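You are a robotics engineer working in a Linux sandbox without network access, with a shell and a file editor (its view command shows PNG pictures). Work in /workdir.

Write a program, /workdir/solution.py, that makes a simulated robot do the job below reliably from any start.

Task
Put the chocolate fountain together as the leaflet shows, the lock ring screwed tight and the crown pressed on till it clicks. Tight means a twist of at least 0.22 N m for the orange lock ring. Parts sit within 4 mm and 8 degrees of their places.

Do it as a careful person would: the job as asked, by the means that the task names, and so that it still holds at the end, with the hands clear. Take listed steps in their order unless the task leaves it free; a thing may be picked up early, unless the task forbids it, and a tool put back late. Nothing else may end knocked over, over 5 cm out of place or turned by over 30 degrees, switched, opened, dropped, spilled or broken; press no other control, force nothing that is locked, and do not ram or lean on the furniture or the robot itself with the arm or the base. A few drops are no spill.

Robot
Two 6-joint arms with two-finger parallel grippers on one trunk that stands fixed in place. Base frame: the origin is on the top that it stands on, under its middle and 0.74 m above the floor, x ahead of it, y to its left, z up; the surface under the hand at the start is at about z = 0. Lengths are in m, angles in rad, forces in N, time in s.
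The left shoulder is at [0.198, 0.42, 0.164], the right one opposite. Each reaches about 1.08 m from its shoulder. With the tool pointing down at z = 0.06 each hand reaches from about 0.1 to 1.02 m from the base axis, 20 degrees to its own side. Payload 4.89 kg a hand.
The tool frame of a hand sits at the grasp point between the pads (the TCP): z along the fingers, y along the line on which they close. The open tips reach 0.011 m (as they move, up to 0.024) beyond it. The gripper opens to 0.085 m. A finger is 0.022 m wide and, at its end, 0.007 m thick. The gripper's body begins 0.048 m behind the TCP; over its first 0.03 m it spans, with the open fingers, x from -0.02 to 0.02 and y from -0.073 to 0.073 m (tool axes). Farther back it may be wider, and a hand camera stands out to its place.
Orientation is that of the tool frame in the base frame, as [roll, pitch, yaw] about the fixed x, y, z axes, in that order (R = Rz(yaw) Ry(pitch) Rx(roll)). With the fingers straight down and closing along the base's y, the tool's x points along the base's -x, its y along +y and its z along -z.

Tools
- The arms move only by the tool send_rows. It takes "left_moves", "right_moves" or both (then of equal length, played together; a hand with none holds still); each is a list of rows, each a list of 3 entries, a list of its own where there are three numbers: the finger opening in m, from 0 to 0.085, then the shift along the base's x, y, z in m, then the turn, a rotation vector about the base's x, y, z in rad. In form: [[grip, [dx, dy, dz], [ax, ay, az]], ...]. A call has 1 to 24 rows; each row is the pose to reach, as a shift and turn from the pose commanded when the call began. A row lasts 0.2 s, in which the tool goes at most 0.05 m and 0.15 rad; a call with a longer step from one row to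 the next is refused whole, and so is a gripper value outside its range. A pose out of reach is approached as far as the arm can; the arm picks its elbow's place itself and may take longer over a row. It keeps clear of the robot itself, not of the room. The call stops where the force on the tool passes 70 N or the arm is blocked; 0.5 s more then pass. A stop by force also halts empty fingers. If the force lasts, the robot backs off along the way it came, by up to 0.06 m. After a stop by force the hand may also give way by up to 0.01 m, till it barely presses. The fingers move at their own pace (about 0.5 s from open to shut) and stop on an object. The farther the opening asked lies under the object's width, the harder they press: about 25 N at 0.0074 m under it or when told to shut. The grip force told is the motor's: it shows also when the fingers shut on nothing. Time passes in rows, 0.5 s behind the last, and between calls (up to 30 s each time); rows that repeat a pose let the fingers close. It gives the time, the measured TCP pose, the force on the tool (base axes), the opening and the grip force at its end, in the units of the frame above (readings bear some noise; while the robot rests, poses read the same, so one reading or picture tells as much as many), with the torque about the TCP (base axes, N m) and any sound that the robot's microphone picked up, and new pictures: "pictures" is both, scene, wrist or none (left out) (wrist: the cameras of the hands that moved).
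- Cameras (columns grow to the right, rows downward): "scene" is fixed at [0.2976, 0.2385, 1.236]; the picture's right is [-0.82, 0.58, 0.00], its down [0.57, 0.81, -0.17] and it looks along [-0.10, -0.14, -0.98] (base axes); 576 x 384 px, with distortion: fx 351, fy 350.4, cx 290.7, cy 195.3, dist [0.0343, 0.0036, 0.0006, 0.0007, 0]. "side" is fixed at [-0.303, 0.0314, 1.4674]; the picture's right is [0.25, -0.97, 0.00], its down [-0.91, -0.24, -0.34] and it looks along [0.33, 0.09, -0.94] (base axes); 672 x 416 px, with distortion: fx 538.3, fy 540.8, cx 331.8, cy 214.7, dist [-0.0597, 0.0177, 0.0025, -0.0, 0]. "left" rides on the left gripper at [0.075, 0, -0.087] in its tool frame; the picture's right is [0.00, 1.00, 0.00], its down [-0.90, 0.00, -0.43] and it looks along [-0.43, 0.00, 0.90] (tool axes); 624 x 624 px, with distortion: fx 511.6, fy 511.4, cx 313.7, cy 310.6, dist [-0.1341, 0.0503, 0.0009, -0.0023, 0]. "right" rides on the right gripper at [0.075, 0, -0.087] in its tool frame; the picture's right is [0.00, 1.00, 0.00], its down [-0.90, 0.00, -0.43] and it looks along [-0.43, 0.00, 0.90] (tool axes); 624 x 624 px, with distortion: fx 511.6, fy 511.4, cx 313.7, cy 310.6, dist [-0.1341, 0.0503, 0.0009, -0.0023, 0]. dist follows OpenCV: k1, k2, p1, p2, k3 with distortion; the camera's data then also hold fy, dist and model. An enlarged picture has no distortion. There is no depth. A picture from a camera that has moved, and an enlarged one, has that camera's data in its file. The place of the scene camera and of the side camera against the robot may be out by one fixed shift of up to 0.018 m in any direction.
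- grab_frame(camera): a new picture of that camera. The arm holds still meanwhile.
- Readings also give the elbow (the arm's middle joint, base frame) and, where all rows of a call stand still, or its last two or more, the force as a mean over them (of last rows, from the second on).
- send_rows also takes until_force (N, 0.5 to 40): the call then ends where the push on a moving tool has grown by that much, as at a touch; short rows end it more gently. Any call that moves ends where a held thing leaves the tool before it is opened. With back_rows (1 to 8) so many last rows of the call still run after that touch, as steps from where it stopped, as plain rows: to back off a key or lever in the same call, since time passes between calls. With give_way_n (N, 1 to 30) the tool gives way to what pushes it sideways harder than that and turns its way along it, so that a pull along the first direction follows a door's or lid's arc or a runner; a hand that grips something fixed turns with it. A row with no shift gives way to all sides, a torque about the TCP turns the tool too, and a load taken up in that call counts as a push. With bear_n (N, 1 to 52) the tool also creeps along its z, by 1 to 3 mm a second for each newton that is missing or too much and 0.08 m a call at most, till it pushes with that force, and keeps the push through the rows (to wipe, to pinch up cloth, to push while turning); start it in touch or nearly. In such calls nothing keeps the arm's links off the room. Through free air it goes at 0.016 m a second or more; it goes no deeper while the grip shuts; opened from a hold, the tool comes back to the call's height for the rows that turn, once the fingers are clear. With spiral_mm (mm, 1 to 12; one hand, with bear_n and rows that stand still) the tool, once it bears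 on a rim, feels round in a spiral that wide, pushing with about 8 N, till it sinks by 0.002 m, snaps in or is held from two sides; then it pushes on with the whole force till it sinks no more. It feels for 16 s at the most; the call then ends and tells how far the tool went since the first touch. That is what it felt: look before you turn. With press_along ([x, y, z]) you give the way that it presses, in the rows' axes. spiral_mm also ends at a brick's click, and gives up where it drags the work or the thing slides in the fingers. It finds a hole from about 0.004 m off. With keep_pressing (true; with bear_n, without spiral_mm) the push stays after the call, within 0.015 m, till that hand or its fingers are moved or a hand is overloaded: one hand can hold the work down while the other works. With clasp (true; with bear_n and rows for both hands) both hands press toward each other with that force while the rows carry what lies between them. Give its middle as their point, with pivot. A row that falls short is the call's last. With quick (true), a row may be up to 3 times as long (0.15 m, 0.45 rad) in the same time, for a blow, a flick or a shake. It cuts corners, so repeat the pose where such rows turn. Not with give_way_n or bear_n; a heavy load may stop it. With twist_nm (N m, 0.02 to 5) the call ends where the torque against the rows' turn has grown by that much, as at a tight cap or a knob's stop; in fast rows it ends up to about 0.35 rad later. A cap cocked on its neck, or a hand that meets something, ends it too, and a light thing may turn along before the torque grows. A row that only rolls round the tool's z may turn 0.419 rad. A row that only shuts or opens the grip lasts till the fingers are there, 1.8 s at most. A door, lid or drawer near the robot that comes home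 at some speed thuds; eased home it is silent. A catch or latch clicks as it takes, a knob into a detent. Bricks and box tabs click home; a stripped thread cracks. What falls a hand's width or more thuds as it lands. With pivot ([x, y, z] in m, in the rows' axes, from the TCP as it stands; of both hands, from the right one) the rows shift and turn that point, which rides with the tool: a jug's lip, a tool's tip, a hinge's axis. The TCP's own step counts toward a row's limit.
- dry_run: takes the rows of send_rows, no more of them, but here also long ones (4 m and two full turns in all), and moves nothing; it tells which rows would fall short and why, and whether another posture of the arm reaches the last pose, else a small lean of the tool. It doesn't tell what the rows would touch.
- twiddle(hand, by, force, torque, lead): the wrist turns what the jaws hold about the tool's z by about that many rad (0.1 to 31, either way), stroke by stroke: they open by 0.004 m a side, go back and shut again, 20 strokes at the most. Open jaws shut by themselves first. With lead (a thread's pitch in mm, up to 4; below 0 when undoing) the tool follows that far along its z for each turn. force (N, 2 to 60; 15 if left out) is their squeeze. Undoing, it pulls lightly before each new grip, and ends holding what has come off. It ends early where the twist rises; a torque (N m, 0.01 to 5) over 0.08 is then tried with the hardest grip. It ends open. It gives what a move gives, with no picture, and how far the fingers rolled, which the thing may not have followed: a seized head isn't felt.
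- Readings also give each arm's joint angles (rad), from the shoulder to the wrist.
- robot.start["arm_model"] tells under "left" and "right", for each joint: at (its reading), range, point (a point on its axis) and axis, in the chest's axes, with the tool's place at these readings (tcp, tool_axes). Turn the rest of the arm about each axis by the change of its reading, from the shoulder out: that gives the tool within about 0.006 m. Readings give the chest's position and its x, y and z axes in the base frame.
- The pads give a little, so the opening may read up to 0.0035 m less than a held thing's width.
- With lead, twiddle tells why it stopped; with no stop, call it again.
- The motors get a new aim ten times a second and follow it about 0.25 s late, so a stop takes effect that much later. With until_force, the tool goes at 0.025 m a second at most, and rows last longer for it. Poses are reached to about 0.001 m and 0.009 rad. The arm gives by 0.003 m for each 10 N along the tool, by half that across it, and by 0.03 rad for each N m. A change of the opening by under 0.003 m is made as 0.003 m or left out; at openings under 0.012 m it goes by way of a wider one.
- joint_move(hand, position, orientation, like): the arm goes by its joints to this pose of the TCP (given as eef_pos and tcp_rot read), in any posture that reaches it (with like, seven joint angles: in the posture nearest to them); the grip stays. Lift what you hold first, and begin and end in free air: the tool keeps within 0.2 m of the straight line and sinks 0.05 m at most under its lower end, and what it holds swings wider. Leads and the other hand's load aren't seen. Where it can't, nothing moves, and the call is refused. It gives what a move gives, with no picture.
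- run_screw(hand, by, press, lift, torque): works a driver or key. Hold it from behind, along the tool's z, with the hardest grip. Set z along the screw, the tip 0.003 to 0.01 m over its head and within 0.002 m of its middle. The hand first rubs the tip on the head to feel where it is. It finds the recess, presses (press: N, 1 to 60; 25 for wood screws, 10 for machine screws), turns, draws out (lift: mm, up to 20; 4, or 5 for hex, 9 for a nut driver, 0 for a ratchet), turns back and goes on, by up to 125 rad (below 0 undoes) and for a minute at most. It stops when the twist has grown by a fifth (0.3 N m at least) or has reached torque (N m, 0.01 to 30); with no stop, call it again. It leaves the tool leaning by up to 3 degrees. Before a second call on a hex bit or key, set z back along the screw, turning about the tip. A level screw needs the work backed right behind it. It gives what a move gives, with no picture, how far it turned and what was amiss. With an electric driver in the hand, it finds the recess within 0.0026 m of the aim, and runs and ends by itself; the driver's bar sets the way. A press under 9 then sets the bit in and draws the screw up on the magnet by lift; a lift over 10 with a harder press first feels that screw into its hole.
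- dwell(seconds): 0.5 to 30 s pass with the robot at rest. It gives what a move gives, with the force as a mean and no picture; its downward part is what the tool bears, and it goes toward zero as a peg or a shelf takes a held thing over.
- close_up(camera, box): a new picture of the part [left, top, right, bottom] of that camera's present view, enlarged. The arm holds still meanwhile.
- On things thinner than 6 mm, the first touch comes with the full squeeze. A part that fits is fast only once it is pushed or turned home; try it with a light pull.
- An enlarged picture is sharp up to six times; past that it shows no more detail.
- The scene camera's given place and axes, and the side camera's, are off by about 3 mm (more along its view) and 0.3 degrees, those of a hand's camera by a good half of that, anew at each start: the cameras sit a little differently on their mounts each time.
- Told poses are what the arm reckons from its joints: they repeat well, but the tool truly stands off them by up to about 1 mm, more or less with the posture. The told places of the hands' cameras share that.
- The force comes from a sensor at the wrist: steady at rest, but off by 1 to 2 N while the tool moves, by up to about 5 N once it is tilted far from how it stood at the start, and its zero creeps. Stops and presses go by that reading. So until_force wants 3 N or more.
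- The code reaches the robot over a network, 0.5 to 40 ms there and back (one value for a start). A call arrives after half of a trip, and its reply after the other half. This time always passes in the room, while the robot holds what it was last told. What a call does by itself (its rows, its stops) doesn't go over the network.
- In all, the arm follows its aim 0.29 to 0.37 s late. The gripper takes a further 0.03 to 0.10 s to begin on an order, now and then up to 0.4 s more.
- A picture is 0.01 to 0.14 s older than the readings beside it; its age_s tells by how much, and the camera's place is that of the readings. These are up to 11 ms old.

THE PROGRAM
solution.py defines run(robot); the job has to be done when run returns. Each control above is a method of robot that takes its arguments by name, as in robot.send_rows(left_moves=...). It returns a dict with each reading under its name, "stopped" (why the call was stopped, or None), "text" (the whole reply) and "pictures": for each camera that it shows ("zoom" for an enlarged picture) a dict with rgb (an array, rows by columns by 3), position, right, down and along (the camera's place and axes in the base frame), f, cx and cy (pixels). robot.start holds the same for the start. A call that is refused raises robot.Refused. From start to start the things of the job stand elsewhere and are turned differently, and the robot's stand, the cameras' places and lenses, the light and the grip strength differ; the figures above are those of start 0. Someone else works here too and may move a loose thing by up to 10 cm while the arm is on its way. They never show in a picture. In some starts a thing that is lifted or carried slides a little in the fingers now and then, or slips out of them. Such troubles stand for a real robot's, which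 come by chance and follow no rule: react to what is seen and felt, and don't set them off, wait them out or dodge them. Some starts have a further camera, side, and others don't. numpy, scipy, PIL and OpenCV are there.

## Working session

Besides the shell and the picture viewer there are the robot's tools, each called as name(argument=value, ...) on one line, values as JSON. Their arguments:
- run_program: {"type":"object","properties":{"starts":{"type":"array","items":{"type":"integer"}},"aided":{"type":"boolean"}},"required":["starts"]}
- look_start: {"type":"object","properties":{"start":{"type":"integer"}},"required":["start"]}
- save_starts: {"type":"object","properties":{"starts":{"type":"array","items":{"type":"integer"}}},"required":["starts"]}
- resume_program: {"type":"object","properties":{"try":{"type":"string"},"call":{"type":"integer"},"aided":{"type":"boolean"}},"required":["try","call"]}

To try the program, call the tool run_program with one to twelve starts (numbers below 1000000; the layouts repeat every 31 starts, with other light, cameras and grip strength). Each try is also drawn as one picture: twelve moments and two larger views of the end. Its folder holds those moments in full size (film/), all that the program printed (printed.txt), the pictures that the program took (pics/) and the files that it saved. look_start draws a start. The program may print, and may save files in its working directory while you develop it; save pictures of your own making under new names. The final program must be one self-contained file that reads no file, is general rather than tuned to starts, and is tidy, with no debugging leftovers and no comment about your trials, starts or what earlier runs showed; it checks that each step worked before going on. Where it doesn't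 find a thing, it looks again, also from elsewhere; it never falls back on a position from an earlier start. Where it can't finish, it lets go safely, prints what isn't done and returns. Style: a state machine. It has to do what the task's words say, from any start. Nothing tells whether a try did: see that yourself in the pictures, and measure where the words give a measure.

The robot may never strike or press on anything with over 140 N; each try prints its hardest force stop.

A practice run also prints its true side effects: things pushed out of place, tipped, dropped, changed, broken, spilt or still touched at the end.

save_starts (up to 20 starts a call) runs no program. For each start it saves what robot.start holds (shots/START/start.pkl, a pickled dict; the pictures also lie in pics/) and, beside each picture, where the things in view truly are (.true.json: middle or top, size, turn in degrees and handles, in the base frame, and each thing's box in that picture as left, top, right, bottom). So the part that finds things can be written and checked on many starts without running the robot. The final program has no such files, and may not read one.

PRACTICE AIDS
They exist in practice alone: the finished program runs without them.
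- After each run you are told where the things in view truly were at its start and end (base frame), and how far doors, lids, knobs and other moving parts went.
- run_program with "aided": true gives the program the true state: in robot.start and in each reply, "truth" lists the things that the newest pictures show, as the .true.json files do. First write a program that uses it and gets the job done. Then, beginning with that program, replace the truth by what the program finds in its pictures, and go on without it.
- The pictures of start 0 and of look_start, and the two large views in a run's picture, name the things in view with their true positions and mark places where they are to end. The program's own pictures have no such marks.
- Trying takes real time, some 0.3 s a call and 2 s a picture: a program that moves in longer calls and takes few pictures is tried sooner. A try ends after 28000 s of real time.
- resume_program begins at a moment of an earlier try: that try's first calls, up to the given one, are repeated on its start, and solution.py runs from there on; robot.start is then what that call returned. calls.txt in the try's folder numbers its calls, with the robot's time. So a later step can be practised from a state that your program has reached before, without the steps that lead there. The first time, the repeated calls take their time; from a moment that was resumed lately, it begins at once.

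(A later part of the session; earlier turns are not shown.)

```bash
cd /workdir && ls runs/062_start24803/pics | grep png | tr '\n' ' ' | cut -c1-3500; echo; cat mont.py; cat src/15_vision.py
```

```text
000_left.png 000_right.png 000_scene.png 000_side.png 005_right.png 008_left.png 011_right.png 014_right.png 017_right.png 019_right.png 022_right.png 029_left.png 032_left.png 034_left.png 037_left.png 041_left.png 045_left.png 051_left.png 060_left.png 063_left.png 066_left.png 072_left.png 081_left.png 083_left.png 098_left.png 101_left.png 104_left.png 112_right.png 115_left.png 117_left.png 119_right.png 121_right.png 124_right.png 126_right.png 128_right.png 131_right.png 133_right.png 135_right.png 137_right.png 140_right.png 142_right.png 144_right.png 147_right.png 150_right.png 152_right.png 154_right.png 156_right.png 159_left.png 161_right.png 163_right.png 165_right.png 169_right.png 171_right.png 173_right.png 175_right.png 180_left.png 185_right.png 188_right.png 190_right.png 192_right.png 194_right.png 198_right.png 200_right.png 202_left.png 204_right.png 206_right.png 209_right.png 211_right.png 213_left.png 215_right.png 217_right.png 219_right.png 223_right.png 225_left.png 227_left.png 229_right.png 231_right.png 233_right.png 236_right.png 238_right.png 240_right.png 242_right.png 244_left.png 247_right.png 249_left.png 251_right.png 253_right.png 255_right.png 258_right.png 260_left.png 262_right.png 265_right.png 267_right.png 269_right.png 271_right.png 273_right.png 275_right.png 278_right.png 280_right.png 282_right.png 284_right.png 286_right.png 288_right.png 290_left.png 296_right.png 298_right.png 300_right.png 302_right.png 304_left.png 307_right.png 309_right.png 311_right.png 313_right.png 315_right.png 317_right.png 319_right.png 321_right.png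 325_right.png 327_right.png 329_right.png 332_right.png 334_right.png 336_right.png 339_right.png 341_right.png 344_right.png 346_left.png 348_left.png 350_right.png 352_right.png 354_right.png 356_right.png 358_left.png 360_right.png 362_right.png 364_right.png 367_right.png 369_right.png 371_right.png 373_left.png 376_right.png 378_left.png 380_right.png 382_right.png 384_right.png 387_right.png 389_right.png 391_right.png 393_right.png 395_right.png 397_right.png 399_right.png 401_right.png 403_left.png 405_right.png 408_right.png 410_right.png 415_right.png 417_right.png 419_right.png 421_right.png 423_left.png 425_right.png 428_right.png 430_right.png 432_right.png 434_right.png 436_right.png 438_right.png 440_right.png 444_left.png 448_left.png 452_left.png 458_left.png 465_left.png 469_right.png 471_right.png 474_right.png 476_right.png 479_right.png 482_right.png 487_right.png 497_right.png 499_right.png 503_right.png 508_right.png 516_right.png 518_right.png 521_right.png 526_right.png 534_right.png 536_right.png 539_right.png 544_right.png 551_right.png 553_right.png 557_right.png 561_right.png 566_right.png 573_right.png 575_right.png 

import cv2,sys,numpy as np
def montage(files,out,cols,w=None,labels=None):
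    ims=[]
    for i,f in enumerate(files):
        im=cv2.imread(f) if isinstance(f,str) else f.copy()
        if w: im=cv2.resize(im,(w,int(im.shape[0]*w/im.shape[1])),interpolation=cv2.INTER_AREA if w<im.shape[1] else cv2.INTER_CUBIC)
        if labels: cv2.putText(im,str(labels[i]),(4,16),0,.55,(0,255,255),2)
        ims.append(im)
    H=max(i.shape[0] for i in ims);W=max(i.shape[1] for i in ims)
    rows=(len(ims)+cols-1)//cols
    o=np.zeros((rows*H,cols*W,3),np.uint8)
    for k,im in enumerate(ims): o[k//cols*H:k//cols*H+im.shape[0],k%cols*W:k%cols*W+im.shape[1]]=im
    cv2.imwrite(out,o)
if __name__=='__main__':
    out,cols,w=sys.argv[1],int(sys.argv[2]),int(sys.argv[3])
    fs=sys.argv[4:]
    montage(fs,out,cols,w,[f.split('/')[-1][:-4] for f in fs])


# ------------------------------------------------------------------------------------------------------ seeing

FOUND = 0.85                # the least merit of a match that is taken for real from close by


class Lens:
    """How a camera maps directions to pixels."""

    def __init__(self, picture):
        self.focal = np.array([picture["f"], picture.get("fy", picture["f"])])
        self.centre = np.array([picture["cx"], picture["cy"]])
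        self.distortion = np.array(picture.get("dist", np.zeros(5)), float)
        self.shape = picture["rgb"].shape[:2]

    def project(self, points):
        """The pixels (column, row) of points in the camera's axes."""
        x, y = np.moveaxis(np.clip(points[..., :2] / np.maximum(points[..., 2:], 1e-6), -1.3, 1.3), -1, 0)
        k1, k2, p1, p2, k3 = self.distortion
        r2 = x * x + y * y
        stretch = 1 + r2 * (k1 + r2 * (k2 + r2 * k3))
        bent = [x * stretch + 2 * p1 * x * y + p2 * (r2 + 2 * x * x),
                y * stretch + 2 * p2 * x * y + p1 * (r2 + 2 * y * y)]
        return np.stack(bent, axis=-1) * self.focal + self.centre

    def rays(self, pixels):
        """Directions, in the camera's axes, that these pixels look along."""
        rays = np.ones((len(pixels), 3))
        rays[:, :2] = 0
        for _ in range(8):
            rays[:, :2] += (pixels - self.project(rays)) / self.focal
        return unit(rays)


def nearest(pixels, shape):
    """The rows and columns of the nearest pixels; beyond the picture's border, those at the border."""
    return tuple(np.clip(pixels[..., 1 - i] + 0.5, 0, shape[i] - 1).astype(int) for i in (0, 1))


def pick(image, pixels):
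    return image[nearest(pixels, image.shape)]


def colour_masks(rgb):
    """Which pixels have which colour. The green table serves as the reference for the camera's tint."""
    light = np.log(cv2.GaussianBlur(rgb.astype(np.float32), (0, 0), 1.2) + 6)
    red, blue = light[..., 0] - light[..., 1], light[..., 2] - light[..., 1]
    table = (red < -0.11) & (blue < 0.02) & (blue > red - 0.02)
    level = light[..., 1] - (np.median(light[table][:, 1]) if table.sum() > 500 else 4.5)
    orange = (red > 0.55) & (blue < -0.3)
    purple = (blue > 0.3) & (red > -0.1)
    plain = ~(table | orange | purple)
    return {"table": table & (level > -1.0), "orange": orange, "purple": purple, "dark": plain & (level < -0.1),
            "steel": plain & (level > -0.45), "white": plain & (level > -0.1) & (red < 0.3) & (blue > -0.36),
            "any": np.ones_like(plain)}


@dataclass
class Match:
    """Where a solid was seen, and which share of its edges and of its faces looked as they should."""
    pose: Pose
    edges: float = 0.0
    colour: float = 0.0
    doubt: float = np.inf       # how far its place may be off
    shown: float = 0.0          # the share of its outline that was in view

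    @property
    def merit(self):
        return self.edges + 0.5 * self.colour

    @property
    def confirms(self):
        """Is it good enough for a thing that was expected about there?"""
        return self.merit > FOUND or self.edges > 0.6

    def unless(self, other, lead):
        """This match, unless the edges of the other one are better by more than the lead."""
        return other if other.edges > self.edges + lead else self


def merit_of(match):
    return match.merit


class View:
    """A picture, the pose of its camera, and the mask of those pixels that the robot does not hide."""

    WAYS = 8
    EDGE = 0.03

    def __init__(self, lens, camera, rgb, clear):
        self.lens, self.camera, self.rgb, self.clear = lens, camera, rgb, clear
        self.colours = colour_masks(rgb)
        self.light = cv2.GaussianBlur(np.log(rgb.astype(np.float32) + 20), (0, 0), 0.8)

    def project(self, points):
        return self.lens.project(self.camera.inward(points))

    def pixel_size(self, point):
        return length(point - self.camera.p) / self.lens.focal[0]

    @cached_property
    def reduced(self):
        """The same view with a third of the pixels each way."""
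        rgb, hidden = (cv2.resize(image, None, fx=1 / 3, fy=1 / 3, interpolation=cv2.INTER_AREA)
                       for image in (self.rgb, 255 * (~self.clear).astype(np.uint8)))
        (f, fy), (cx, cy) = self.lens.focal / 3, (self.lens.centre - 1) / 3
        lens = Lens({"rgb": rgb, "f": f, "fy": fy, "cx": cx, "cy": cy, "dist": self.lens.distortion})
        return View(lens, self.camera, rgb, hidden == 0)

    @cached_property
    def edge_maps(self):
        """For each way that an edge may face: near 1 close to such an edge, near 0 on plain or busy ground."""
        by_column, by_row = (cv2.Sobel(self.light, cv2.CV_32F, *order, scale=1 / 8) for order in ((1, 0), (0, 1)))
        angles = np.pi * np.arange(self.WAYS, dtype=np.float32) / self.WAYS
        slopes = np.array([length(by_column * np.cos(a) + by_row * np.sin(a)) for a in angles])
        edges = np.clip((slopes - 1.6 * np.roll(slopes, self.WAYS // 2, axis=0) - 0.01) / (1.5 * self.EDGE), 0, 1)
        spread = np.array([cv2.dilate(edge, np.ones((3, 3))) for edge in edges])
        return (spread - 0.6 * np.roll(spread, self.WAYS // 2, axis=0)) * self.clear

    def _outline(self, solid, pose, spacing):
        """Edge points, some pixels apart, and the ways across them in the picture."""
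        count = np.clip(0.126 / (spacing * self.pixel_size(pose.p)), 16, 480 / spacing)
        points, tangents = solid.outline(pose.inward(self.camera.p), count)
        points = pose.outward(points)
        along = unit(self.project(points + 0.2 * MM * tangents @ pose.R.T) - self.project(points))
        return points, along[:, ::-1] * [-1, 1]

    def search(self, solid, colour, pose, shifts):
        """The best match of the solid at this pose, moved by one of the shifts."""
        points, across = self._outline(solid, pose, 10)
        ways = np.round(np.arctan2(across[:, 1], across[:, 0]) * self.WAYS / np.pi).astype(int) % self.WAYS
        pixels = self.project(points + shifts[:, None])
        rows, columns = nearest(pixels, self.clear.shape)
        edges = self._share(self.edge_maps[ways, rows, columns], self.clear[rows, columns])
        best = np.argsort(-edges)[:12]
        colours = self._colour_contrast(solid, colour, pose, points, shifts[best])
        choice = np.argmax(edges[best] + 0.5 * colours)
        return Match(pose.shifted(shifts[best[choice]]), edges[best[choice]], colours[choice])

    @staticmethod
    def _share(good, shown):
        """The good share of what shows. It counts for less where little shows."""
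        return (good * shown).sum(axis=-1) / np.maximum(shown.sum(axis=-1), 0.35 * shown.shape[-1] + 1)

    def _colour_contrast(self, solid, colour, pose, outline, shifts):
        """The share of the solid's faces that has the colour, less the share of its surroundings that has it."""
        faces = self.project(pose.outward(solid.surface(pose.inward(self.camera.p))) + shifts[:, None])
        hull = cv2.convexHull(self.project(outline).astype(np.float32))[:, 0]
        hull = np.vstack([hull, hull[:1]])
        gone = np.r_[0, np.cumsum(length(np.diff(hull, axis=0)))]
        rim = np.column_stack([np.interp(np.arange(40) * gone[-1] / 40, gone, side) for side in hull.T])
        rim += 6 * unit(np.roll(rim, -1, axis=0) - np.roll(rim, 1, axis=0))[:, ::-1] * [1, -1]
        around = rim + (self.project(pose.p + shifts) - self.project(pose.p))[:, None]
        inside, outside = (self._share(pick(self.colours[colour], pixels), pick(self.clear, pixels))
                           for pixels in (faces, around))
        return inside - outside

    def _edge_offsets(self, pixels, across, reach):
        """How far the nearest clear edge lies from each pixel, and how clear it is (0 to 1)."""
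        steps = np.arange(-reach - 1, reach + 1.1, 0.5)
        lines = (pixels[:, None] + steps[:, None] * across[:, None]).astype(np.float32)
        light = cv2.remap(self.light, lines, None, cv2.INTER_LINEAR, borderMode=cv2.BORDER_REPLICATE)
        slope = length(light[:, 2:] - light[:, :-2])
        before, here, after = slope[:, :-2], slope[:, 1:-1], slope[:, 2:]
        merit = np.sqrt(here) * ((here >= before) & (here > after)) * np.exp(-(steps[2:-2] / reach) ** 2)
        best = np.arange(len(pixels)), merit.argmax(axis=1)
        vertex = 0.25 * (after - before)[best] / np.maximum((2 * here - before - after)[best], 1e-6)
        strength = np.clip(here[best] / self.EDGE - 0.6, 0, 1) * (merit[best] > 0)
        return steps[2:-2][best[1]] + np.clip(vertex, -0.25, 0.25), strength

    def fit(self, solid, colour, pose, shifts, turns=(), pivot=0.0):
        """Lay the solid's outline on the picture's edges.

        The solid is free to move along the shifts, and to turn by the turns about the point of its axis at the
        height pivot. The length of each of these vectors tells how much is to be expected.
        """
        shifts, turns = np.reshape(shifts, (-1, 3)), np.reshape(turns, (-1, 3))
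        gone = np.zeros(len(shifts) + len(turns))
        for reach in (5, 4, 3, 2, 2, 2):
            points, across = self._outline(solid, pose, 4)
            pixels = self.project(points)
            shown = pick(self.clear, pixels)
            if shown.sum() < 20:
                return Match(pose)
            offsets, strength = self._edge_offsets(pixels, across, reach)
            hinge = pose.outward(pivot * UP)
            motions = [shift + 0 * points for shift in shifts] + [np.cross(axis, points - hinge) for axis in turns]
            effects = np.stack([dot(self.project(points + 0.01 * m) - pixels, across) * 100 for m in motions], axis=1)
            step = 0 * gone
            for _ in range(4):
                misses = offsets - effects @ step
                weights = 0.3 * shown * strength / (1 + (misses / (0.3 * reach)) ** 2)
                firmness = effects.T @ (weights[:, None] * effects) + np.eye(len(gone))
                step = np.linalg.solve(firmness, effects.T @ (weights * offsets) - gone)
            gone += step
            spin = turn(step[len(shifts):] @ turns)
            pose = Pose(hinge + spin @ (pose.p - hinge) + step[:len(shifts)] @ shifts, spin @ pose.R)
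        spread = shifts.T @ np.linalg.inv(firmness)[:len(shifts), :len(shifts)] @ shifts
        edges = self._share(strength * (np.abs(misses) < 1), shown)
        contrast = self._colour_contrast(solid, colour, pose, points, np.zeros((1, 3)))[0]
        return Match(pose, edges, contrast, np.sqrt(np.trace(spread)), shown.mean())

    def scan(self, part, rest, cells):
        """Matches, the best first, of a part that rests on one of the table's cells as it does at the origin."""
        mark = rest.outward(0.8 * part.solid.height * UP)
        reach = int(0.7 * min(part.solid.radius, 0.03) / self.pixel_size(cells.mean(axis=0) + mark)) + 5
        coloured = cv2.blur((self.colours[part.colour] & self.clear).astype(np.float32), (2 * reach + 1,) * 2) > 0.1
        cells = cells[pick(coloured & self.clear, self.project(cells + mark))]
        tiles = np.round(cells / 0.06)
        matches = []
        for tile in np.unique(tiles, axis=0):
            inside = cells[np.all(tiles == tile, axis=1)]
            middle = inside.mean(axis=0)
            shifts = (inside[:, None] - middle + square(0.005, 0.0025)).reshape(-1, 3)
            matches.append(self.search(part.solid, part.colour, rest.shifted(middle), shifts))
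        return sorted(matches, key=merit_of, reverse=True)

    def scan_lying(self, part, cells):
        """Matches, the best first, of a slender part that lies on one of the table's cells."""
        solid, coloured = part.solid, self.colours[part.colour] & self.clear
        middles = cells + 0.8 * solid.radius * UP
        middles = middles[pick(coloured, self.project(middles))]
        streaks = []
        for heading in circle(72)[:36] if len(middles) else ():
            line = middles[:, None] + np.linspace(-0.42, 0.42, 7)[:, None] * solid.height * heading
            on, left, right = (pick(coloured, self.project(line + side * np.cross(UP, heading))).mean(axis=1)
                               for side in (0, solid.radius + 0.008, -solid.radius - 0.008))
            merits = on - np.maximum(left, right)
            streaks.append((merits.max(), flat(middles[merits.argmax()]), heading))
        streaks.sort(key=lambda streak: -streak[0])
        matches = [self.search(solid, part.colour, solid.lying(way).shifted(middle), square(0.024, 0.002))
                   for merit, middle, heading in streaks[:8] if merit > 0.5 for way in (heading, -heading)]
        return sorted(matches, key=merit_of, reverse=True)

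    def locate(self, solid, colour, poses, shifts, turns=(), pivot=0.0, reach=0.012):
        """Search round the poses along the first two of the shifts, then fit the best match.

        A coarse search can take one circle of the outline for the next, so a poor match is searched anew finely.
        """
        def best_in(view, poses, reach):
            steps = square(reach, 1.3 * view.pixel_size(poses[0].p))[:, :2] @ unit(np.array(shifts[:2]))
            found = max((view.search(solid, colour, pose, steps) for pose in poses), key=merit_of)
            return view.fit(solid, colour, found.pose, shifts, turns, pivot)

        pixel = self.pixel_size(poses[0].p)
        coarse = self.reduced if pixel < 0.8 * MM else self
        fine = self if solid.ripple < 2 * pixel else coarse
        match = fine.fit(solid, colour, best_in(coarse, poses, reach).pose, shifts, turns, pivot)
        if match.edges < 0.65 and fine is not coarse and reach > 0.005:
            match = match.unless(best_in(fine, [match.pose], 0.007), 0.1)
        return match

    def locate_askew(self, dish, pose, spread=0.0):
        """A dish that rests aslant. Its axis is sought up to the spread away from that of the pose."""
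        solid, spot = dish.solid, flat(dish.solid.middle(pose))
        axes = [pose.axis] + [pose.R @ turn(tilt) @ UP for tilt in square(0.9, 0.12) if length(tilt) < spread]
        poses = [solid.tipped(unit(flat(axis)), np.arctan2(-axis[2], length(axis[:2]))).shifted(spot) for axis in axes]
        return self.locate(solid, dish.colour, poses, np.diag([3, 3, 1]) * MM, 0.05 * np.eye(3),
                           pivot=solid.MIDDLE * solid.height, reach=0.012 + 0.012 * spread)

    def locate_resting(self, part, pose):
        """A loose part that rests in about this pose. A slender one may lean in its hole, or be propped up."""
        if part in DISHES and np.sin(pose.lean) > 0.05:
            return self.locate_askew(part, pose)
        solid, spot = part.solid, flat(part.solid.middle(pose))
        sliding, middle = np.diag([3, 3, 0.2]) * MM, solid.MIDDLE * solid.height

        def locate(poses, *freedom, **options):
            return self.locate(solid, part.colour, poses, *freedom, pivot=middle, **options)

        if pose.stands:
            plain = max((locate([Pose(spot + floor * UP)], sliding) for floor in part.floors), key=merit_of)
            if not solid.slender or plain.pose.p[2] < BLOCK_FLOOR / 2:
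                return plain
            axes = [unit(UP + slope) for slope in square(0.105, 0.03) if length(slope) < 0.11]
            poses = [Pose.along(spot + (BLOCK_FLOOR + middle) * UP - middle * axis, axis) for axis in axes]
            return plain.unless(locate(poses, sliding, 0.02 * np.eye(3)[:2]), 0.05)
        if not pose.lies:
            return locate([solid.upside_down.shifted(spot)], sliding)
        step = min(4 * MM / solid.height, 0.1)
        headings = [turn(angle * UP) @ unit(flat(pose.axis)) for angle in np.arange(-3, 4) * step]
        poses = [solid.lying(way).shifted(spot) for way in headings]
        unmoved = locate(poses[3:4], 0.7 * sliding, [0.5 * step * UP], reach=MM)
        plain = unmoved.unless(locate(poses, sliding, [step * UP]), 0.05)
        if not solid.slender:
            return plain
        poses = [solid.tipped(way, dip).shifted(spot) for way in headings[1::2] for dip in np.arange(-7, 8) * 0.06]
        askew = locate(poses, 3 * MM * np.eye(3), [step * UP, 0.04 * np.cross(UP, headings[3])])
        return plain.unless(askew, 0.12) if abs(askew.pose.lean - plain.pose.lean) > 0.05 else plain
```

```bash
cd /workdir && P=runs/062_start24803/pics; python mont.py m.png 4 380 $P/104_left.png $P/112_right.png $P/115_left.png $P/117_left.png $P/119_right.png $P/121_right.png $P/124_right.png $P/126_right.png $P/128_right.png $P/131_right.png $P/440_right.png $P/444_left.png $P/448_left.png $P/452_left.png $P/458_left.png $P/465_left.png
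```

```text
(no output)
```

View /workdir/m.png

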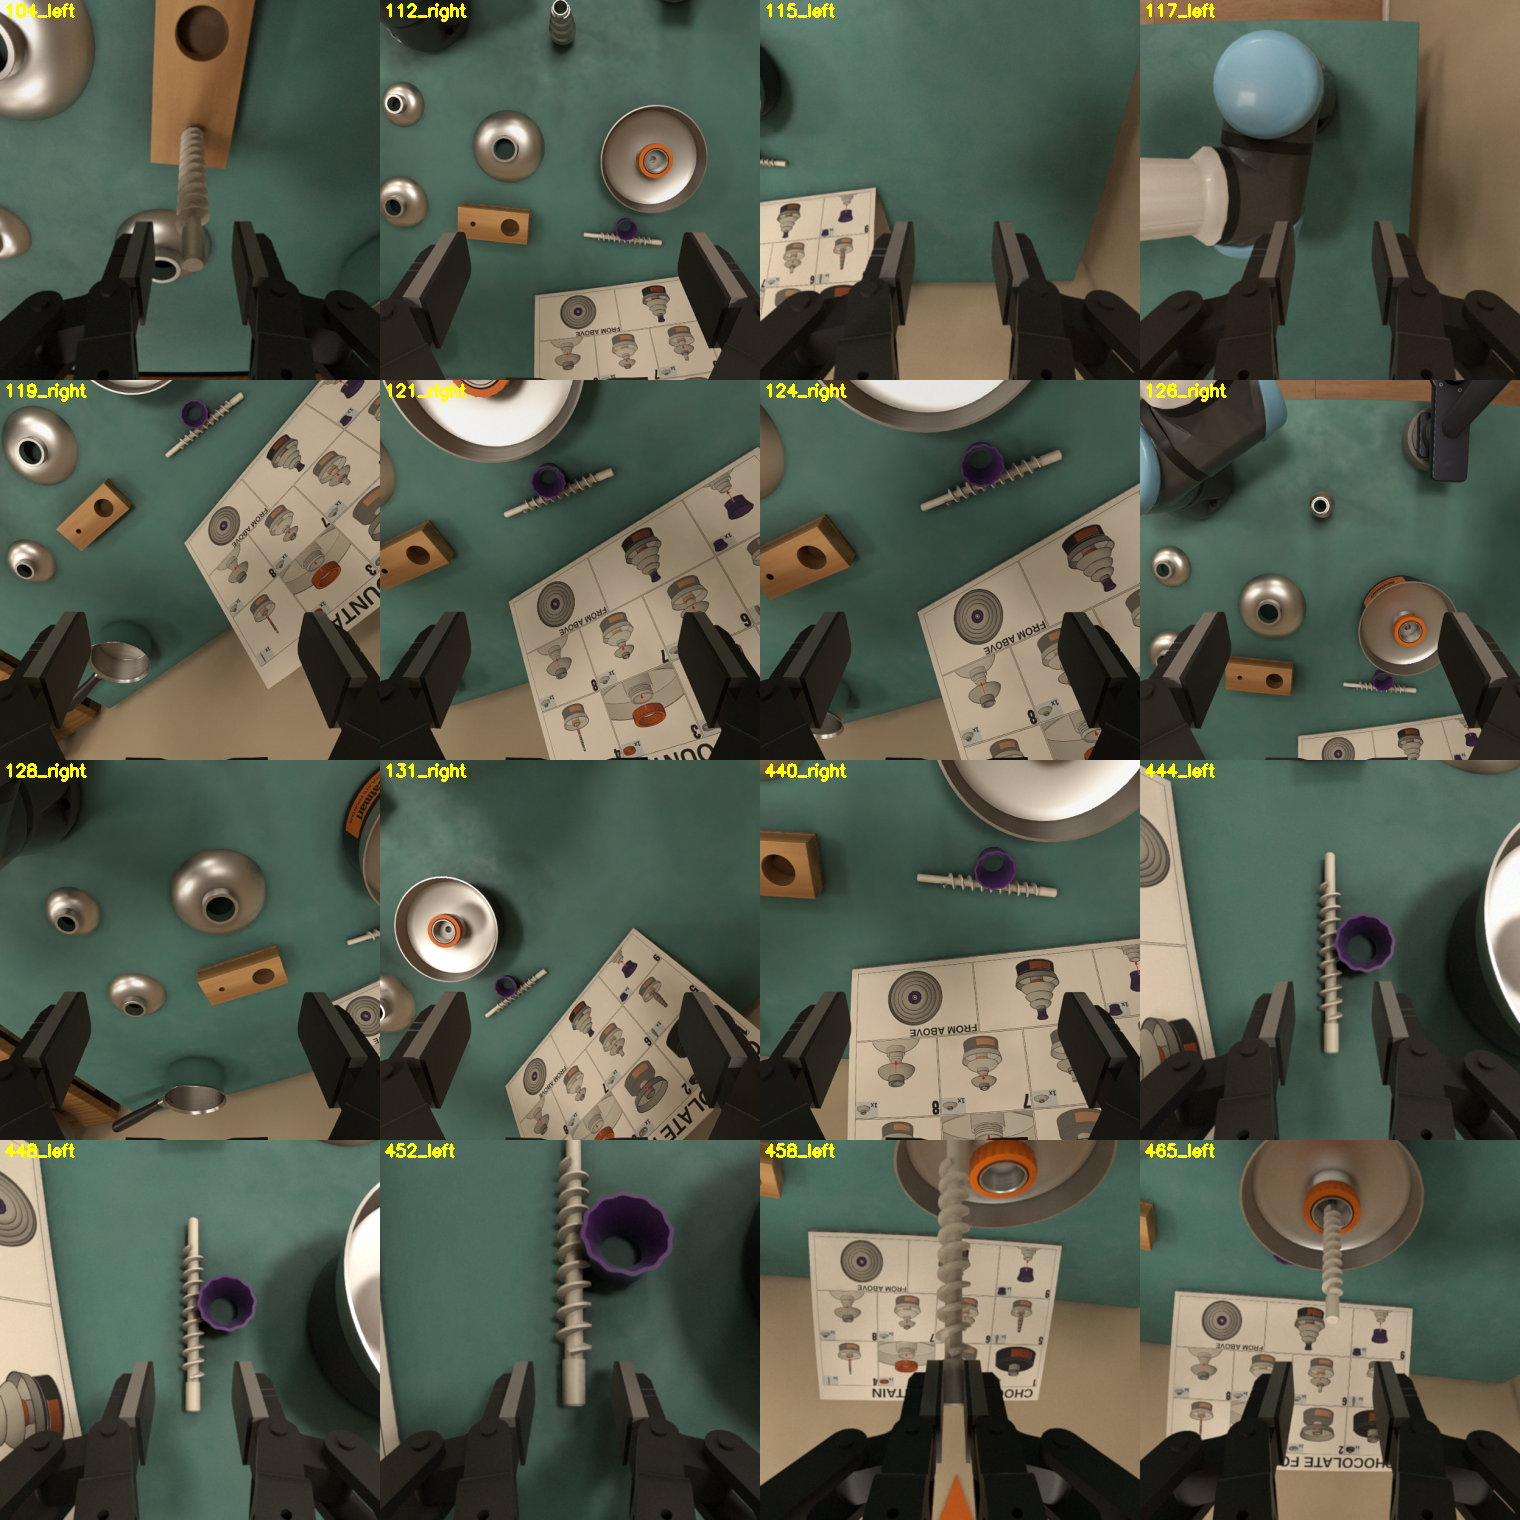

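```bash
cd /workdir && cat dev.py dev_log.py; cat src/80_assembly.py
```

```text
"""dev helpers: load the sources"""
import glob,pickle,sys,time,os
def load(upto="99"):
    g=sys._getframe(1).f_globals
    for f in sorted(glob.glob('/workdir/src/*.py')):
        if os.path.basename(f)[:2]<=upto: exec(compile(open(f).read(),f,'exec'),g)
NAMES={'fountain base':'base','fountain basin':'basin','orange lock ring':'lock ring','white auger':'auger','fountain column':'column','large tier':'large tier','medium tier':'medium tier','small tier':'small tier','purple crown':'crown'}


# ======== dev hooks
import time as _time, pickle as _pickle, traceback as _tb
np.set_printoptions(suppress=True)
_LOG = open('log.txt', 'w')
def _log(*a): print(*a, file=_LOG, flush=True)
_print = print
def print(*a, **k):
    _print(*a, **k)
    if not k: _log('PRINT', *a)
_NAMES={'fountain base':'base','fountain basin':'basin','orange lock ring':'lock ring','white auger':'auger','fountain column':'column','large tier':'large tier','medium tier':'medium tier','small tier':'small tier','purple crown':'crown'}
class Logged:
    def __init__(s, robot):
        s._r = robot; s.start = robot.start; s.Refused = robot.Refused; s.n = 0; s.truth = {}; s.t = 0
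    def __getattr__(s, name):
        f = getattr(s._r, name)
        def call(**kw):
            o = f(**kw); s.n += 1; s.t = o.get('time', s.t)
            h = kw.get('hand') or ('left' if 'left_moves' in kw else 'right')
            rows = kw.get(h + '_moves')
            odd = {k: v for k, v in o.items() if k not in ('text', 'pictures', 'truth', 'time', 'stopped') and not k.startswith(('left_', 'right_', 'chest', 'stopped')) and 'joints allow' not in k and 'hardest press' not in k}
            opts = {k: v for k, v in kw.items() if not k.endswith('_moves')}
            line = f"  {s.n} t={o.get('time')} {'' if rows else name} {h[0]}{len(rows) if rows else ''} {[round(rows[-1][0]*1000), [round(x*1000,1) for x in rows[-1][1]]] if rows else ''} {opts or ''}"
            if h + '_eef_pos' in o:
                line += f" -> {[round(x*1000,1) for x in o[h+'_eef_pos']]} {o[h+'_tcp_rot']} F{o[h+'_ft_force']} M{o[h+'_moment']} w{o[h+'_grip_width']} g{o[h+'_grip_force']}"
            _log(line.replace(', ', ','), str(o.get('stopped') or '')[:110], odd or '')
            if any('lean' in k or 'ram' in k for k in odd): _print('!!', s.n, odd)
            if any('reach' in k or 'short' in k or 'lean' in k for k in odd): _log('   !!', s.n, odd, o.get(h + '_joint angles'))
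            if o.get('truth') and o.get('pictures'): s.truth = {_NAMES.get(t['name'], t['name']): t for t in o['truth']}
            return o
        return call
_R = [None]; _FITS = []
def _wrap_state(name):
    f = getattr(Assembly, name)
    def g(self):
        c0 = _time.process_time()
        extra = ''
        if name == 'approach': extra = f"{self.plan.arm.name} tilt {np.degrees(np.arctan2(self.plan.grip.tool.axis[0], -self.plan.grip.tool.axis[2])):.0f} gap {self.plan.grip.gap} at {self.plan.tool.p.round(3)} spot {self.plan.spot}"
        _log(f'== {name} {self.part.name} t={_R[0].t} call={_R[0].n} cpu={c0:.0f}', extra)
        return f(self)
    g.__name__ = name
    setattr(Assembly, name, g)
for _n in 'survey choose approach reach grasp set_down carry align insert tighten press inspect recover finish give_up search loosen topple'.split():
    if hasattr(Assembly, _n): _wrap_state(_n)
def _logfit(who, self, solid, colour, m, ref):
    name = next((p.name for p in LEAFLET_ORDER if p.solid is solid), 'fountain')
    mid = m.pose.outward(solid.height / 2 * UP); t = _R[0].truth.get('base' if name == 'fountain' else name)
    err = '' if t is None else f"true_err {(((m.pose.p if name == 'fountain' else mid) - np.array(t['centre']) * [1, 1, name != 'fountain']) * 1000).round(1)} tilt {t['tilt']}"
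    _log(f"   fit#{len(_FITS)} {who} {name} e={m.edges:.2f} c={m.colour:.2f} d={m.doubt * 1000:.2f} p={(m.pose.p * 1000).round(1)} moved={((m.pose.p - ref.p) * 1000).round(1)} lean={np.degrees(m.pose.lean):.1f}", err)
    _FITS.append(dict(who=who, name=name, profiles=solid.profiles, colour=colour, pose=(m.pose.p, m.pose.R), first=(ref.p, ref.R), camera=(self.camera.p, self.camera.R),
        lens=dict(f=self.lens.focal[0], fy=self.lens.focal[1], cx=self.lens.centre[0], cy=self.lens.centre[1], dist=self.lens.distortion),
        jpg=cv2.imencode('.jpg', self.rgb, [cv2.IMWRITE_JPEG_QUALITY, 97])[1], clear=np.packbits(self.clear), truth=t, call=_R[0].n))
    return m
_lr = View.locate_resting
def _lr2(self, part, pose):
    import sys
    m = _lr(self, part, pose)
    if 'collect' in (sys._getframe(1).f_code.co_name, sys._getframe(2).f_code.co_name): return m
    return _logfit('locate_resting', self, part.solid, part.colour, m, pose)
View.locate_resting = _lr2
_mh = measure_hold
def measure_hold(arm): return _logfit('measure_hold', arm.view(arm.unshaded()), arm.hold.part.solid, arm.hold.part.colour, _mh(arm), arm.held_pose)
_mf = measure_fitted
def measure_fitted(shop, view, part):
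    ref = shop.places[BASE].raised(part.seat); return _logfit('measure_fitted', view, part.solid, part.colour, _mf(shop, view, part), ref)
_mfo = match_fountain
def match_fountain(shop, view, parts, shifts):
    ref = shop.places[BASE]; f = stacked(parts); return _logfit('match_fountain', view, f.solid, f.colour, _mfo(shop, view, parts, shifts), ref)
_run_search = Search.run
def _run_search2(self, *a, **k):
    try: _run_search(self, *a, **k)
    finally: _log('   places', {p.name: (q.p * 1000).round().astype(int).tolist() for p, q in self.shop.places.items()}, 'leaflet', self.shop.leaflet and (self.shop.leaflet.p.round(2), self.shop.leaflet.R[:2, 0].round(2)), 'bounds', self.shop.bounds.round(2).tolist())
Search.run = _run_search2
_cal = calibrate
def calibrate(shop, arm):
    m0 = arm.mount; _cal(shop, arm); d = m0.relate(arm.mount)
    _log('   calibrated', arm.name, (d.p * 1000).round(2), (rotvec_of(d.R) * 1000).round(1), (arm.mount.p * 1000).round(1), 'base', (shop.places[BASE].p * 1000).round(1))
_run = run
def run(robot):
    _R[0] = Logged(robot)
    try: _run(_R[0])
    except Exception: _log(_tb.format_exc()); raise
    finally:
        _log(f'== end t={_R[0].t} calls={_R[0].n} cpu={_time.process_time():.0f}'); _pickle.dump(_FITS, open('fits.pkl', 'wb'))
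_la = View.locate_askew
def _la2(self, part, pose, spread=0.0):
    m = _la(self, part, pose, spread)
    return _logfit('locate_askew', self, part.solid, part.colour, m, pose) if spread else m
View.locate_askew = _la2


# ------------------------------------------------------------------------------------------- the state machine

THREAD_START = 0.083        # the lock ring's foot rests here before it is screwed down
THREAD_PITCH_MM = 3.0
TIGHT = 0.35                # N m, well over the twist that the task asks for
HOME_PUSH = 35              # N, more than any push fit takes


class Assembly:
    """The job. Each state is a method that does one step, checks it and returns the next state.

    The main round, once for each part after the survey, and followed by finish:
        choose -> approach -> reach -> grasp -> carry -> align -> insert -> inspect -> choose
    A part that has to be stood up or handed over:     grasp -> set_down -> choose
    A tier that has fallen upside down:                grasp -> set_down -> topple -> search -> choose
    A column that has met the auger in vain:           carry -> set_down -> choose -> inspect (the auger)
    The lock ring:                                     inspect -> tighten (or loosen) -> inspect
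    A crown that has not clicked:                      inspect -> press -> inspect
    A setback in any state:                            recover -> carry, set_down, inspect, search or choose
    Too many setbacks:                                 give_up
    """

    SETBACKS = 12           # so many are put up with for each part; having to set it down counts as one

    def __init__(self, robot):
        self.robot = robot
        self.shop = Workplace(robot)
        self.part, self.arm, self.plan = BASIN, self.shop.arms[0], None
        self.setbacks, self.jams = Counter(), Counter()
        self.last_seen = None               # the pose in which the part was seen or held last
        self.secured = None                 # how the lock ring or the crown has been made fast, once it has
        self.auger_lean = None              # how far the auger's top stands off the axis, till the column meets it

    def run(self):
        state = self.survey
        while state is not None:
            state = self.attempt(state)
            if state is not None and self.setbacks[self.part] > self.SETBACKS:
                state = self.give_up()

    def attempt(self, state):
        """Whatever goes wrong counts as a setback, so that the program never ends with a part in the air."""
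        try:
            return state()
        except Exception as setback:
            self.note(setback)
            return self.recover

    def note(self, setback):
        print(f"{self.part.name}: {setback}")
        self.setbacks[self.part] += 1

    @property
    def clicked(self):
        """Has the crown clicked? From then on it is not to be lifted, for the column would come with it."""
        return self.part is CROWN and any("snap" in arm.sounds for arm in self.shop.arms)

    # Finding and taking a part

    def survey(self):
        """Look over the whole table for the leaflet and for all parts whose places are not known."""
        self.shop.park_both()
        Search(self.shop).run(self.shop.table.work_area, least=4)
        return self.choose

    def choose(self):
        """Pick the next part, the arm and the grip."""
        shop = self.shop
        if len(shop.fitted) == len(LEAFLET_ORDER):
            return self.finish
        self.part = LEAFLET_ORDER[len(shop.fitted)]
        if self.part not in shop.places or BASE not in shop.places:
            return self.survey
        if self.part is COLUMN and self.auger_lean is None and not shop.on_fountain(shop.places[COLUMN]):
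            self.part, self.last_seen = shop.fitted.pop(), shop.places[BASE]
            return self.inspect
        for arm in shop.arms:
            arm.sounds = ""
        self.plan = next_plan(shop)
        self.part = self.plan.grip.part
        self.take_over(self.plan.arm)
        return self.approach

    def take_over(self, arm):
        """Make this arm the working one, with the other out of its way."""
        self.shop.park(self.shop.other(arm))
        self.arm = arm
        if not arm.calibrated:
            calibrate(self.shop, arm)

    def approach(self):
        """Go over the part and measure where it is now."""
        self.arm.grip = self.plan.grip.opening
        self.shop.travel(self.arm, [self.plan.tool.raised(HOVER)])
        self.measure_part(tolerance=0.014)
        return self.reach

    def measure_part(self, tolerance):
        """Look at the part below the hand and aim the grip anew."""
        shop, part, plan = self.shop, self.part, self.plan
        before = self.last_seen = shop.places.pop(part)
        view = shop.look(self.arm)
        match = measure_fitted(shop, view, part) if shop.on_fountain(before) else view.locate_resting(part, before)
        if not match.confirms:
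            raise Setback("it is not where it was")
        shop.places[part] = match.pose
        aim = plan.tool
        plan.tool = min(plan.grip.tool_poses(match.pose), key=aim.angle_to)
        if length(plan.tool.p - aim.p) > tolerance:
            raise Setback("it has moved")

    def reach(self):
        """Lower the open fingers round the part, and see that it is still there."""
        arm, plan = self.arm, self.plan
        arm.move([plan.grip.short_of(plan.tool, gap) for gap in (0.06, 0.032)], 0.5)
        if arm.feel(plan.tool, 0.025, 5):
            self.shop.note_bump(arm)
            raise Setback("the fingers met something on their way down")
        self.measure_part(tolerance=0.004)
        return self.grasp

    def grasp(self):
        """Shut the fingers, see by their opening that they hold the part, and lift it."""
        shop, arm, part, plan = self.shop, self.arm, self.part, self.plan
        arm.set_grip(0.0)
        if abs(arm.opening - plan.grip.width) > plan.grip.tolerance:
            raise Setback(f"the fingers shut to {arm.opening / MM:.0f} mm")
        place = self.last_seen = shop.places.pop(part)
        shop.bumps.clear()
        meant = plan.grip.hold.pose
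        missed = arm.pose.inward(plan.tool.outward(meant.p)) - meant.p
        arm.hold = replace(plan.grip.hold, pose=meant.shifted([1, 0, 1] * missed))
        way_up = [arm.pose.shifted(shift) for shift in Chooser(shop, part).lift(place)]
        arm.move(way_up[:1], 0.2)
        arm.move(way_up[1:], 0.5)
        return self.carry if plan.spot is None else self.set_down

    def check_hold(self):
        """See that the part is still in the hand and, unless the fingers hide it, how it sits there."""
        arm = self.arm
        if not arm.grips(self.plan.grip.width):
            raise Setback("it is not in the hand")
        match = measure_hold(arm)
        if match.edges > 0.4:
            arm.hold.pose = arm.pose.relate(match.pose)

    def let_go(self, top):
        """Open the fingers and rise till they are clear above a height."""
        arm = self.arm
        arm.set_grip(self.plan.grip.opening)
        arm.hold = None
        arm.rise(max(0.06, top + 0.05 - arm.pose.p[2]), 0.4)

    def resting_spot(self):
        """Where the held part can be left: where it stood, or else on a free spot."""
        origin, spots = self.last_seen, Chooser(self.shop, self.part).free_spots(self.part.solid.radius)
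        stood_well = origin.stands and abs(origin.p[2] - self.part.floors[0]) < 0.003
        return origin.p if stood_well or not len(spots) else spots[0]

    def set_down(self):
        """Put the part on a free spot, to take it anew from there."""
        shop, arm, part, spot = self.shop, self.arm, self.part, self.plan.spot
        poses, costs = Chooser(shop, part).put_costs(arm, arm.hold, spot)
        planned = np.array([pose.angle_to(self.plan.put) < 0.13 for pose in poses])
        shop.travel(arm, [pose.raised(HOVER) for pose in arm.handiest(poses, costs - 2 * planned)])
        shop.look(arm)
        self.check_hold()
        high, near, down = (arm.hold.tool_for(spot + height * UP, arm.yaw) for height in (0.04, 0.008, -0.003))
        arm.move([high], 0.4)
        if not arm.feel(near, 0.02, 5):
            arm.feel(down, 0.006, 3)
        self.setbacks[part] += 1
        if arm.hold.by_rim:
            return self.topple
        shop.places[part] = Pose(flat(arm.held_pose.p)) if arm.held_pose.stands else arm.held_pose
        self.let_go(part.solid.height)
        return self.choose

    def topple(self):
        """Let a tier that has been set on its edge fall upright. Where it comes to rest has to be seen."""
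        arm = self.arm
        self.last_seen, arm.hold = arm.held_pose, None
        arm.set_grip(self.plan.grip.opening)
        arm.move([shedding(arm.pose)], 0.25)
        arm.rise(HOVER, 0.4)
        return self.search

    # Fitting it

    def carry(self):
        """Bring the part over the fountain, to where the camera sees most of the fountain past it."""
        shop, arm, part = self.shop, self.arm, self.part
        if part is COLUMN and self.auger_lean is None:
            self.plan.spot = self.resting_spot()
            return self.set_down
        poses, costs = Chooser(shop, part).put_costs(arm, arm.hold)
        rise = part.mouth + 0.02 - part.seat - arm.hold.shortfall()
        solid, place = stacked(shop.fitted).solid, shop.places[BASE]
        for pose in arm.handiest(poses, costs)[:8]:
            above = pose.raised(rise)
            points = place.outward(solid.outline(place.inward(above.carry(arm.mount).p), 16)[0])
            ahead = np.cross(pose.R[:, 1], UP)
            stands = [above.shifted(way * ahead + side * pose.R[:, 1] + lift * UP)
                      for way in np.arange(-0.1, 0.125, 0.01) for side in (0, -0.04, 0.04) for lift in (0, 0.03)]
            shares = shop.visible_shares(arm, stands, points, np.exp((points[:, 2] - solid.height) / 0.04))
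            merits = shares + (shares > 0) - [2 * length(stand.p - above.p) for stand in stands]
            path = shop.path(arm, stands[merits.argmax()]) or shop.path(arm, above)
            if path:
                arm.move(path)
                return self.align
        raise Setback("there is no way to the fountain")

    def align(self):
        """Measure both the part in the hand and the fountain in one picture, so that its errors cancel."""
        view = self.shop.look(self.arm)
        self.check_hold()
        sight_fountain(self.shop, view, self.shop.fitted)
        return self.insert

    def insert(self):
        """Lower the part along the fountain's axis till it sits."""
        shop, arm, part = self.shop, self.arm, self.part
        yaw, axis = arm.yaw, shop.places[BASE].p
        seat = (THREAD_START if part is RING else part.seat) + arm.hold.shortfall()
        entry = axis
        if part is COLUMN:
            entry, self.auger_lean = axis + self.auger_lean, None

        def at(height, over):
            return arm.hold.tool_for(over + height * UP, yaw)

        arm.move([at(max(arm.held_pose.p[2], part.mouth + 0.012), entry), at(part.mouth + 0.008, entry)], 0.3)
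        way = [at(part.mouth - 0.012, entry), at(part.mouth - 0.04, axis)] if part is COLUMN else []
        stuck = any(arm.feel(pose, 0.02, 5) for pose in way + [at(seat + 0.005, axis)])
        slack = {RING: 0.004, CROWN: 0.006}.get(part, 0.009)
        on_rim = slack < arm.held_pose.p[2] - seat < (0.04 if part is COLUMN else np.inf)
        if stuck and on_rim and self.jams[part] and not self.clicked:
            arm.stand(3, bear_n=8, spiral_mm=4, press_along=[0, 0, -1])
            axis = flat(arm.held_pose.p)
            stuck = arm.held_pose.p[2] > seat + 0.006 and arm.feel(at(seat + 0.005, axis), 0.02, 5)
        for depth, force in ((0.004, 12), (0.011, 20)) if part is CROWN else ((0.0012, 4),):
            if not stuck and not self.clicked:
                arm.feel(at(seat - depth, axis), 0.006, force)
        short = arm.held_pose.p[2] - seat
        if short > slack and not self.clicked:
            self.jams[part] += 1
            if self.jams[part] % 2 == 0 and part is not AUGER:
                self.plan.spot = self.resting_spot()        # the next attempt begins with a new grip
            raise Setback(f"it stuck {short / MM:.0f} mm above its seat")
        self.secured = "clicked home" if self.clicked else None
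        self.last_seen = arm.held_pose
        self.let_go(max(part.mouth, seat + part.solid.height))
        return self.inspect

    def upright_over_fountain(self, height, opening):
        """Bring a hand that points straight down over the fountain: the one with more room to turn there."""
        shop = self.shop
        poses = [Pose(shop.places[BASE].p + height * UP, tool_axes(yaw)) for yaw in YAWS]
        offers = []
        for rank, _ in enumerate(shop.berthings()):
            for arm in shop.arms:
                planner = shop.planner(arm, [BASE], opening=opening, other_parked=True)
                joints = arm.kinematics.solve_poses(poses)
                room = np.where(planner.barred(arm.joints, joints), -1.0, planner.clearance(joints))
                merit = np.clip(room, -0.03, 0.01).mean() + 0.002 * (arm is self.arm) - 0.0005 * rank
                goals = [poses[i].raised(0.06) for i in np.argsort(np.abs(joints[:, 5])) if room[i] > 0]
                offers.append((merit, arm, goals, dict(shop.berths)))
        _, arm, goals, shop.berths = max(offers, key=lambda offer: offer[0])
        self.take_over(arm)
        arm.grip = opening
        shop.travel(arm, goals)

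    def spin_ring(self, way, torque):
        """Reach round the lock ring and run it down its thread (way 1) or up (way -1), till it resists."""
        shop = self.shop
        grip = Grip.standing(RING, 0.0)
        self.upright_over_fountain(THREAD_START + grip.tool.p[2], grip.opening)
        arm = self.arm
        ring = measure_fitted(shop, shop.look(arm), RING)
        if not ring.confirms:
            raise Setback("it is not on the neck")
        tool = Pose(shop.places[BASE].p + (ring.pose.p[2] + grip.tool.p[2]) * UP, tool_axes(arm.yaw))
        arm.move([tool.raised(0.02)], 0.4)
        if arm.feel(tool, 0.02, 6):
            raise Setback("the fingers do not get down round it")
        arm.reply = self.robot.twiddle(hand=arm.name, by=20 * way, force=15, torque=torque, lead=THREAD_PITCH_MM * way)

    def twist_ring(self):
        """Turn the ring on in small steps, bearing down so that the base stays put. Tells the twist that it holds."""
        arm = self.arm
        idle, twists = arm.read("moment")[2], [0.0]
        for opening in (RING.grip_width - 0.004, 0.0):
            arm.set_grip(opening)
            for _ in range(12):
                arm.send([Pose(arm.pose.p, turn(-0.02 * UP) @ arm.pose.R)], bear_n=8)
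                twists.append(arm.read("moment")[2] - idle)
                if min(twists[-3:]) >= TIGHT:
                    return min(twists[-3:])
        return min(twists[-3:])

    def tighten(self):
        """Run the lock ring down, lightly at the first attempt, and twist it tight."""
        self.spin_ring(1, TIGHT if self.jams["thread"] else 0.06)
        twist = self.twist_ring()
        self.let_go(RING.mouth)
        if twist < TIGHT:
            self.jams["thread"] += 1
            raise Setback(f"it holds a twist of only {twist:.2f} N m")
        self.secured = f"screwed tight with {twist:.2f} N m"
        return self.inspect

    def loosen(self):
        """Back off a ring that has gone tight above its seat, to start it anew."""
        self.note("it is tight above its seat")
        self.spin_ring(-1, 2.5 * TIGHT)
        self.let_go(RING.mouth)
        self.secured = None
        return self.inspect

    def press(self):
        """Push the crown with the fingertips on its rim, till it clicks or is felt to be home already."""
        opening = 2 * (CROWN.solid.radius - 4.5 * MM)
        height = CROWN.seat + CROWN.solid.height + fingertip(opening)
        self.upright_over_fountain(height, opening)
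        arm = self.arm
        sight_fountain(self.shop, self.shop.look(arm), LEAFLET_ORDER)
        tool = Pose(self.shop.places[BASE].p + height * UP, tool_axes(arm.yaw))
        arm.move([tool.raised(0.015)], 0.3)
        home = any(arm.feel(tool.raised(-depth), 0.008, HOME_PUSH) or self.clicked for depth in (0.004, 0.02))
        arm.move([tool.raised(0.06)], 0.4)
        if not home:
            raise Setback("it was not under the fingertips")
        self.secured = "clicked home" if self.clicked else f"pushed home with {HOME_PUSH} N"
        return self.inspect

    def inspect(self):
        """See from the side whether the part sits in its place."""
        shop, part = self.shop, self.part
        astray = None
        for view in side_views(shop, self.arm, part):
            match = measure_fitted(shop, view, part)
            if not match.confirms:
                continue
            rise = match.pose.p[2] - part.seat
            if part is RING and not self.secured and match.pose.p[2] < THREAD_START + 0.003:
                return self.tighten
            if part is CROWN and not self.secured and match.pose.lean < 0.2:
                return self.press
            if abs(rise) < 0.0035 and match.pose.lean < (0.125 if part is AUGER else 0.08):
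                print(f"{part.name}: {self.secured or 'fitted'}, {rise / MM:+.1f} mm from its seat, "
                      f"leaning by {np.degrees(match.pose.lean):.1f} degrees")
                if part is AUGER:
                    self.auger_lean = flat(match.pose.axis) * part.solid.height
                shop.fitted.append(part)
                self.secured = self.last_seen = None
                return self.choose
            astray = match.pose
        if astray is None:
            self.note("it is not on the fountain")
            return self.search
        if part is RING and self.secured:
            return self.loosen
        if self.clicked:
            raise Setback("it has clicked, but does not look home")
        shop.places[part], self.secured = astray, None
        raise Setback("it does not sit in its place")

    # Setbacks and endings

    def search(self):
        """Look for a part that is missing, first round where it was last."""
        table = self.shop.table
        near = length(table.points - flat(self.last_seen.p)) < 0.14 + self.part.solid.radius
        Search(self.shop).run(near + 0.02 * table.work_area, least=1)
        return self.choose

    def recover(self):
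        """Get the hand clear after a setback, and pick the job up again."""
        shop, arm, part = self.shop, self.arm, self.part
        if arm.hold is not None and arm.grips(self.plan.grip.width) and not self.clicked:
            arm.rise(max(part.mouth + 0.02 - arm.held_pose.p[2], 0.01), 0.3)
            return self.carry if self.plan.spot is None else self.set_down
        if arm.hold is not None:
            self.last_seen, arm.hold = arm.held_pose, None
            shop.fallen.add(part)
        if self.plan is not None:
            arm.set_grip(max(arm.grip, self.plan.grip.opening))
            if self.plan.grip.hold.by_rim and length(arm.pose.p - self.plan.tool.p) < 0.03:
                arm.move([self.plan.grip.short_of(arm.pose, 0.032)], 0.2)
        if arm.pose.p[2] < 0.3:
            arm.rise(HOVER, 0.4)
        if self.setbacks[part] % 3 == 0:
            shop.park_both()                # an arm may be in the way of what keeps failing
        if part in shop.places or BASE not in shop.places or self.last_seen is None:
            return self.choose
        return self.inspect if length(flat(self.last_seen.p - shop.places[BASE].p)) < 0.11 else self.search

    def finish(self):
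        """Look at the whole fountain once more, and get the hands clear."""
        shop = self.shop
        whole = any(sight_fountain(shop, view, shop.fitted) for view in side_views(shop, self.arm, MEDIUM_TIER))
        shop.park_both()
        print("The fountain is put together." if whole else "All parts are on, but the last look does not confirm it.")

    def give_up(self):
        """Put down what is held, get the hands clear, and tell what is not done."""
        for step in (self.recover, self.put_back, self.put_down_here, self.shop.park_both):
            self.attempt(step)
        left = [part.name for part in LEAFLET_ORDER if part not in self.shop.fitted]
        print("Not done: " + (", ".join(left) or "the last look at the fountain"))

    def put_back(self):
        """Set a held part down out of the way."""
        if self.arm.hold is not None:
            self.plan.spot = self.resting_spot()
            self.set_down()

    def put_down_here(self):
        """Lower a part that is still held till it touches, and let go."""
        arm = self.arm
        if arm.hold is not None:
            arm.feel(arm.pose.raised(-arm.held_pose.p[2]), 0.02, 4)
            self.let_go(arm.held_pose.p[2] + self.part.solid.height)


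def run(robot):
    Assembly(robot).run()
```

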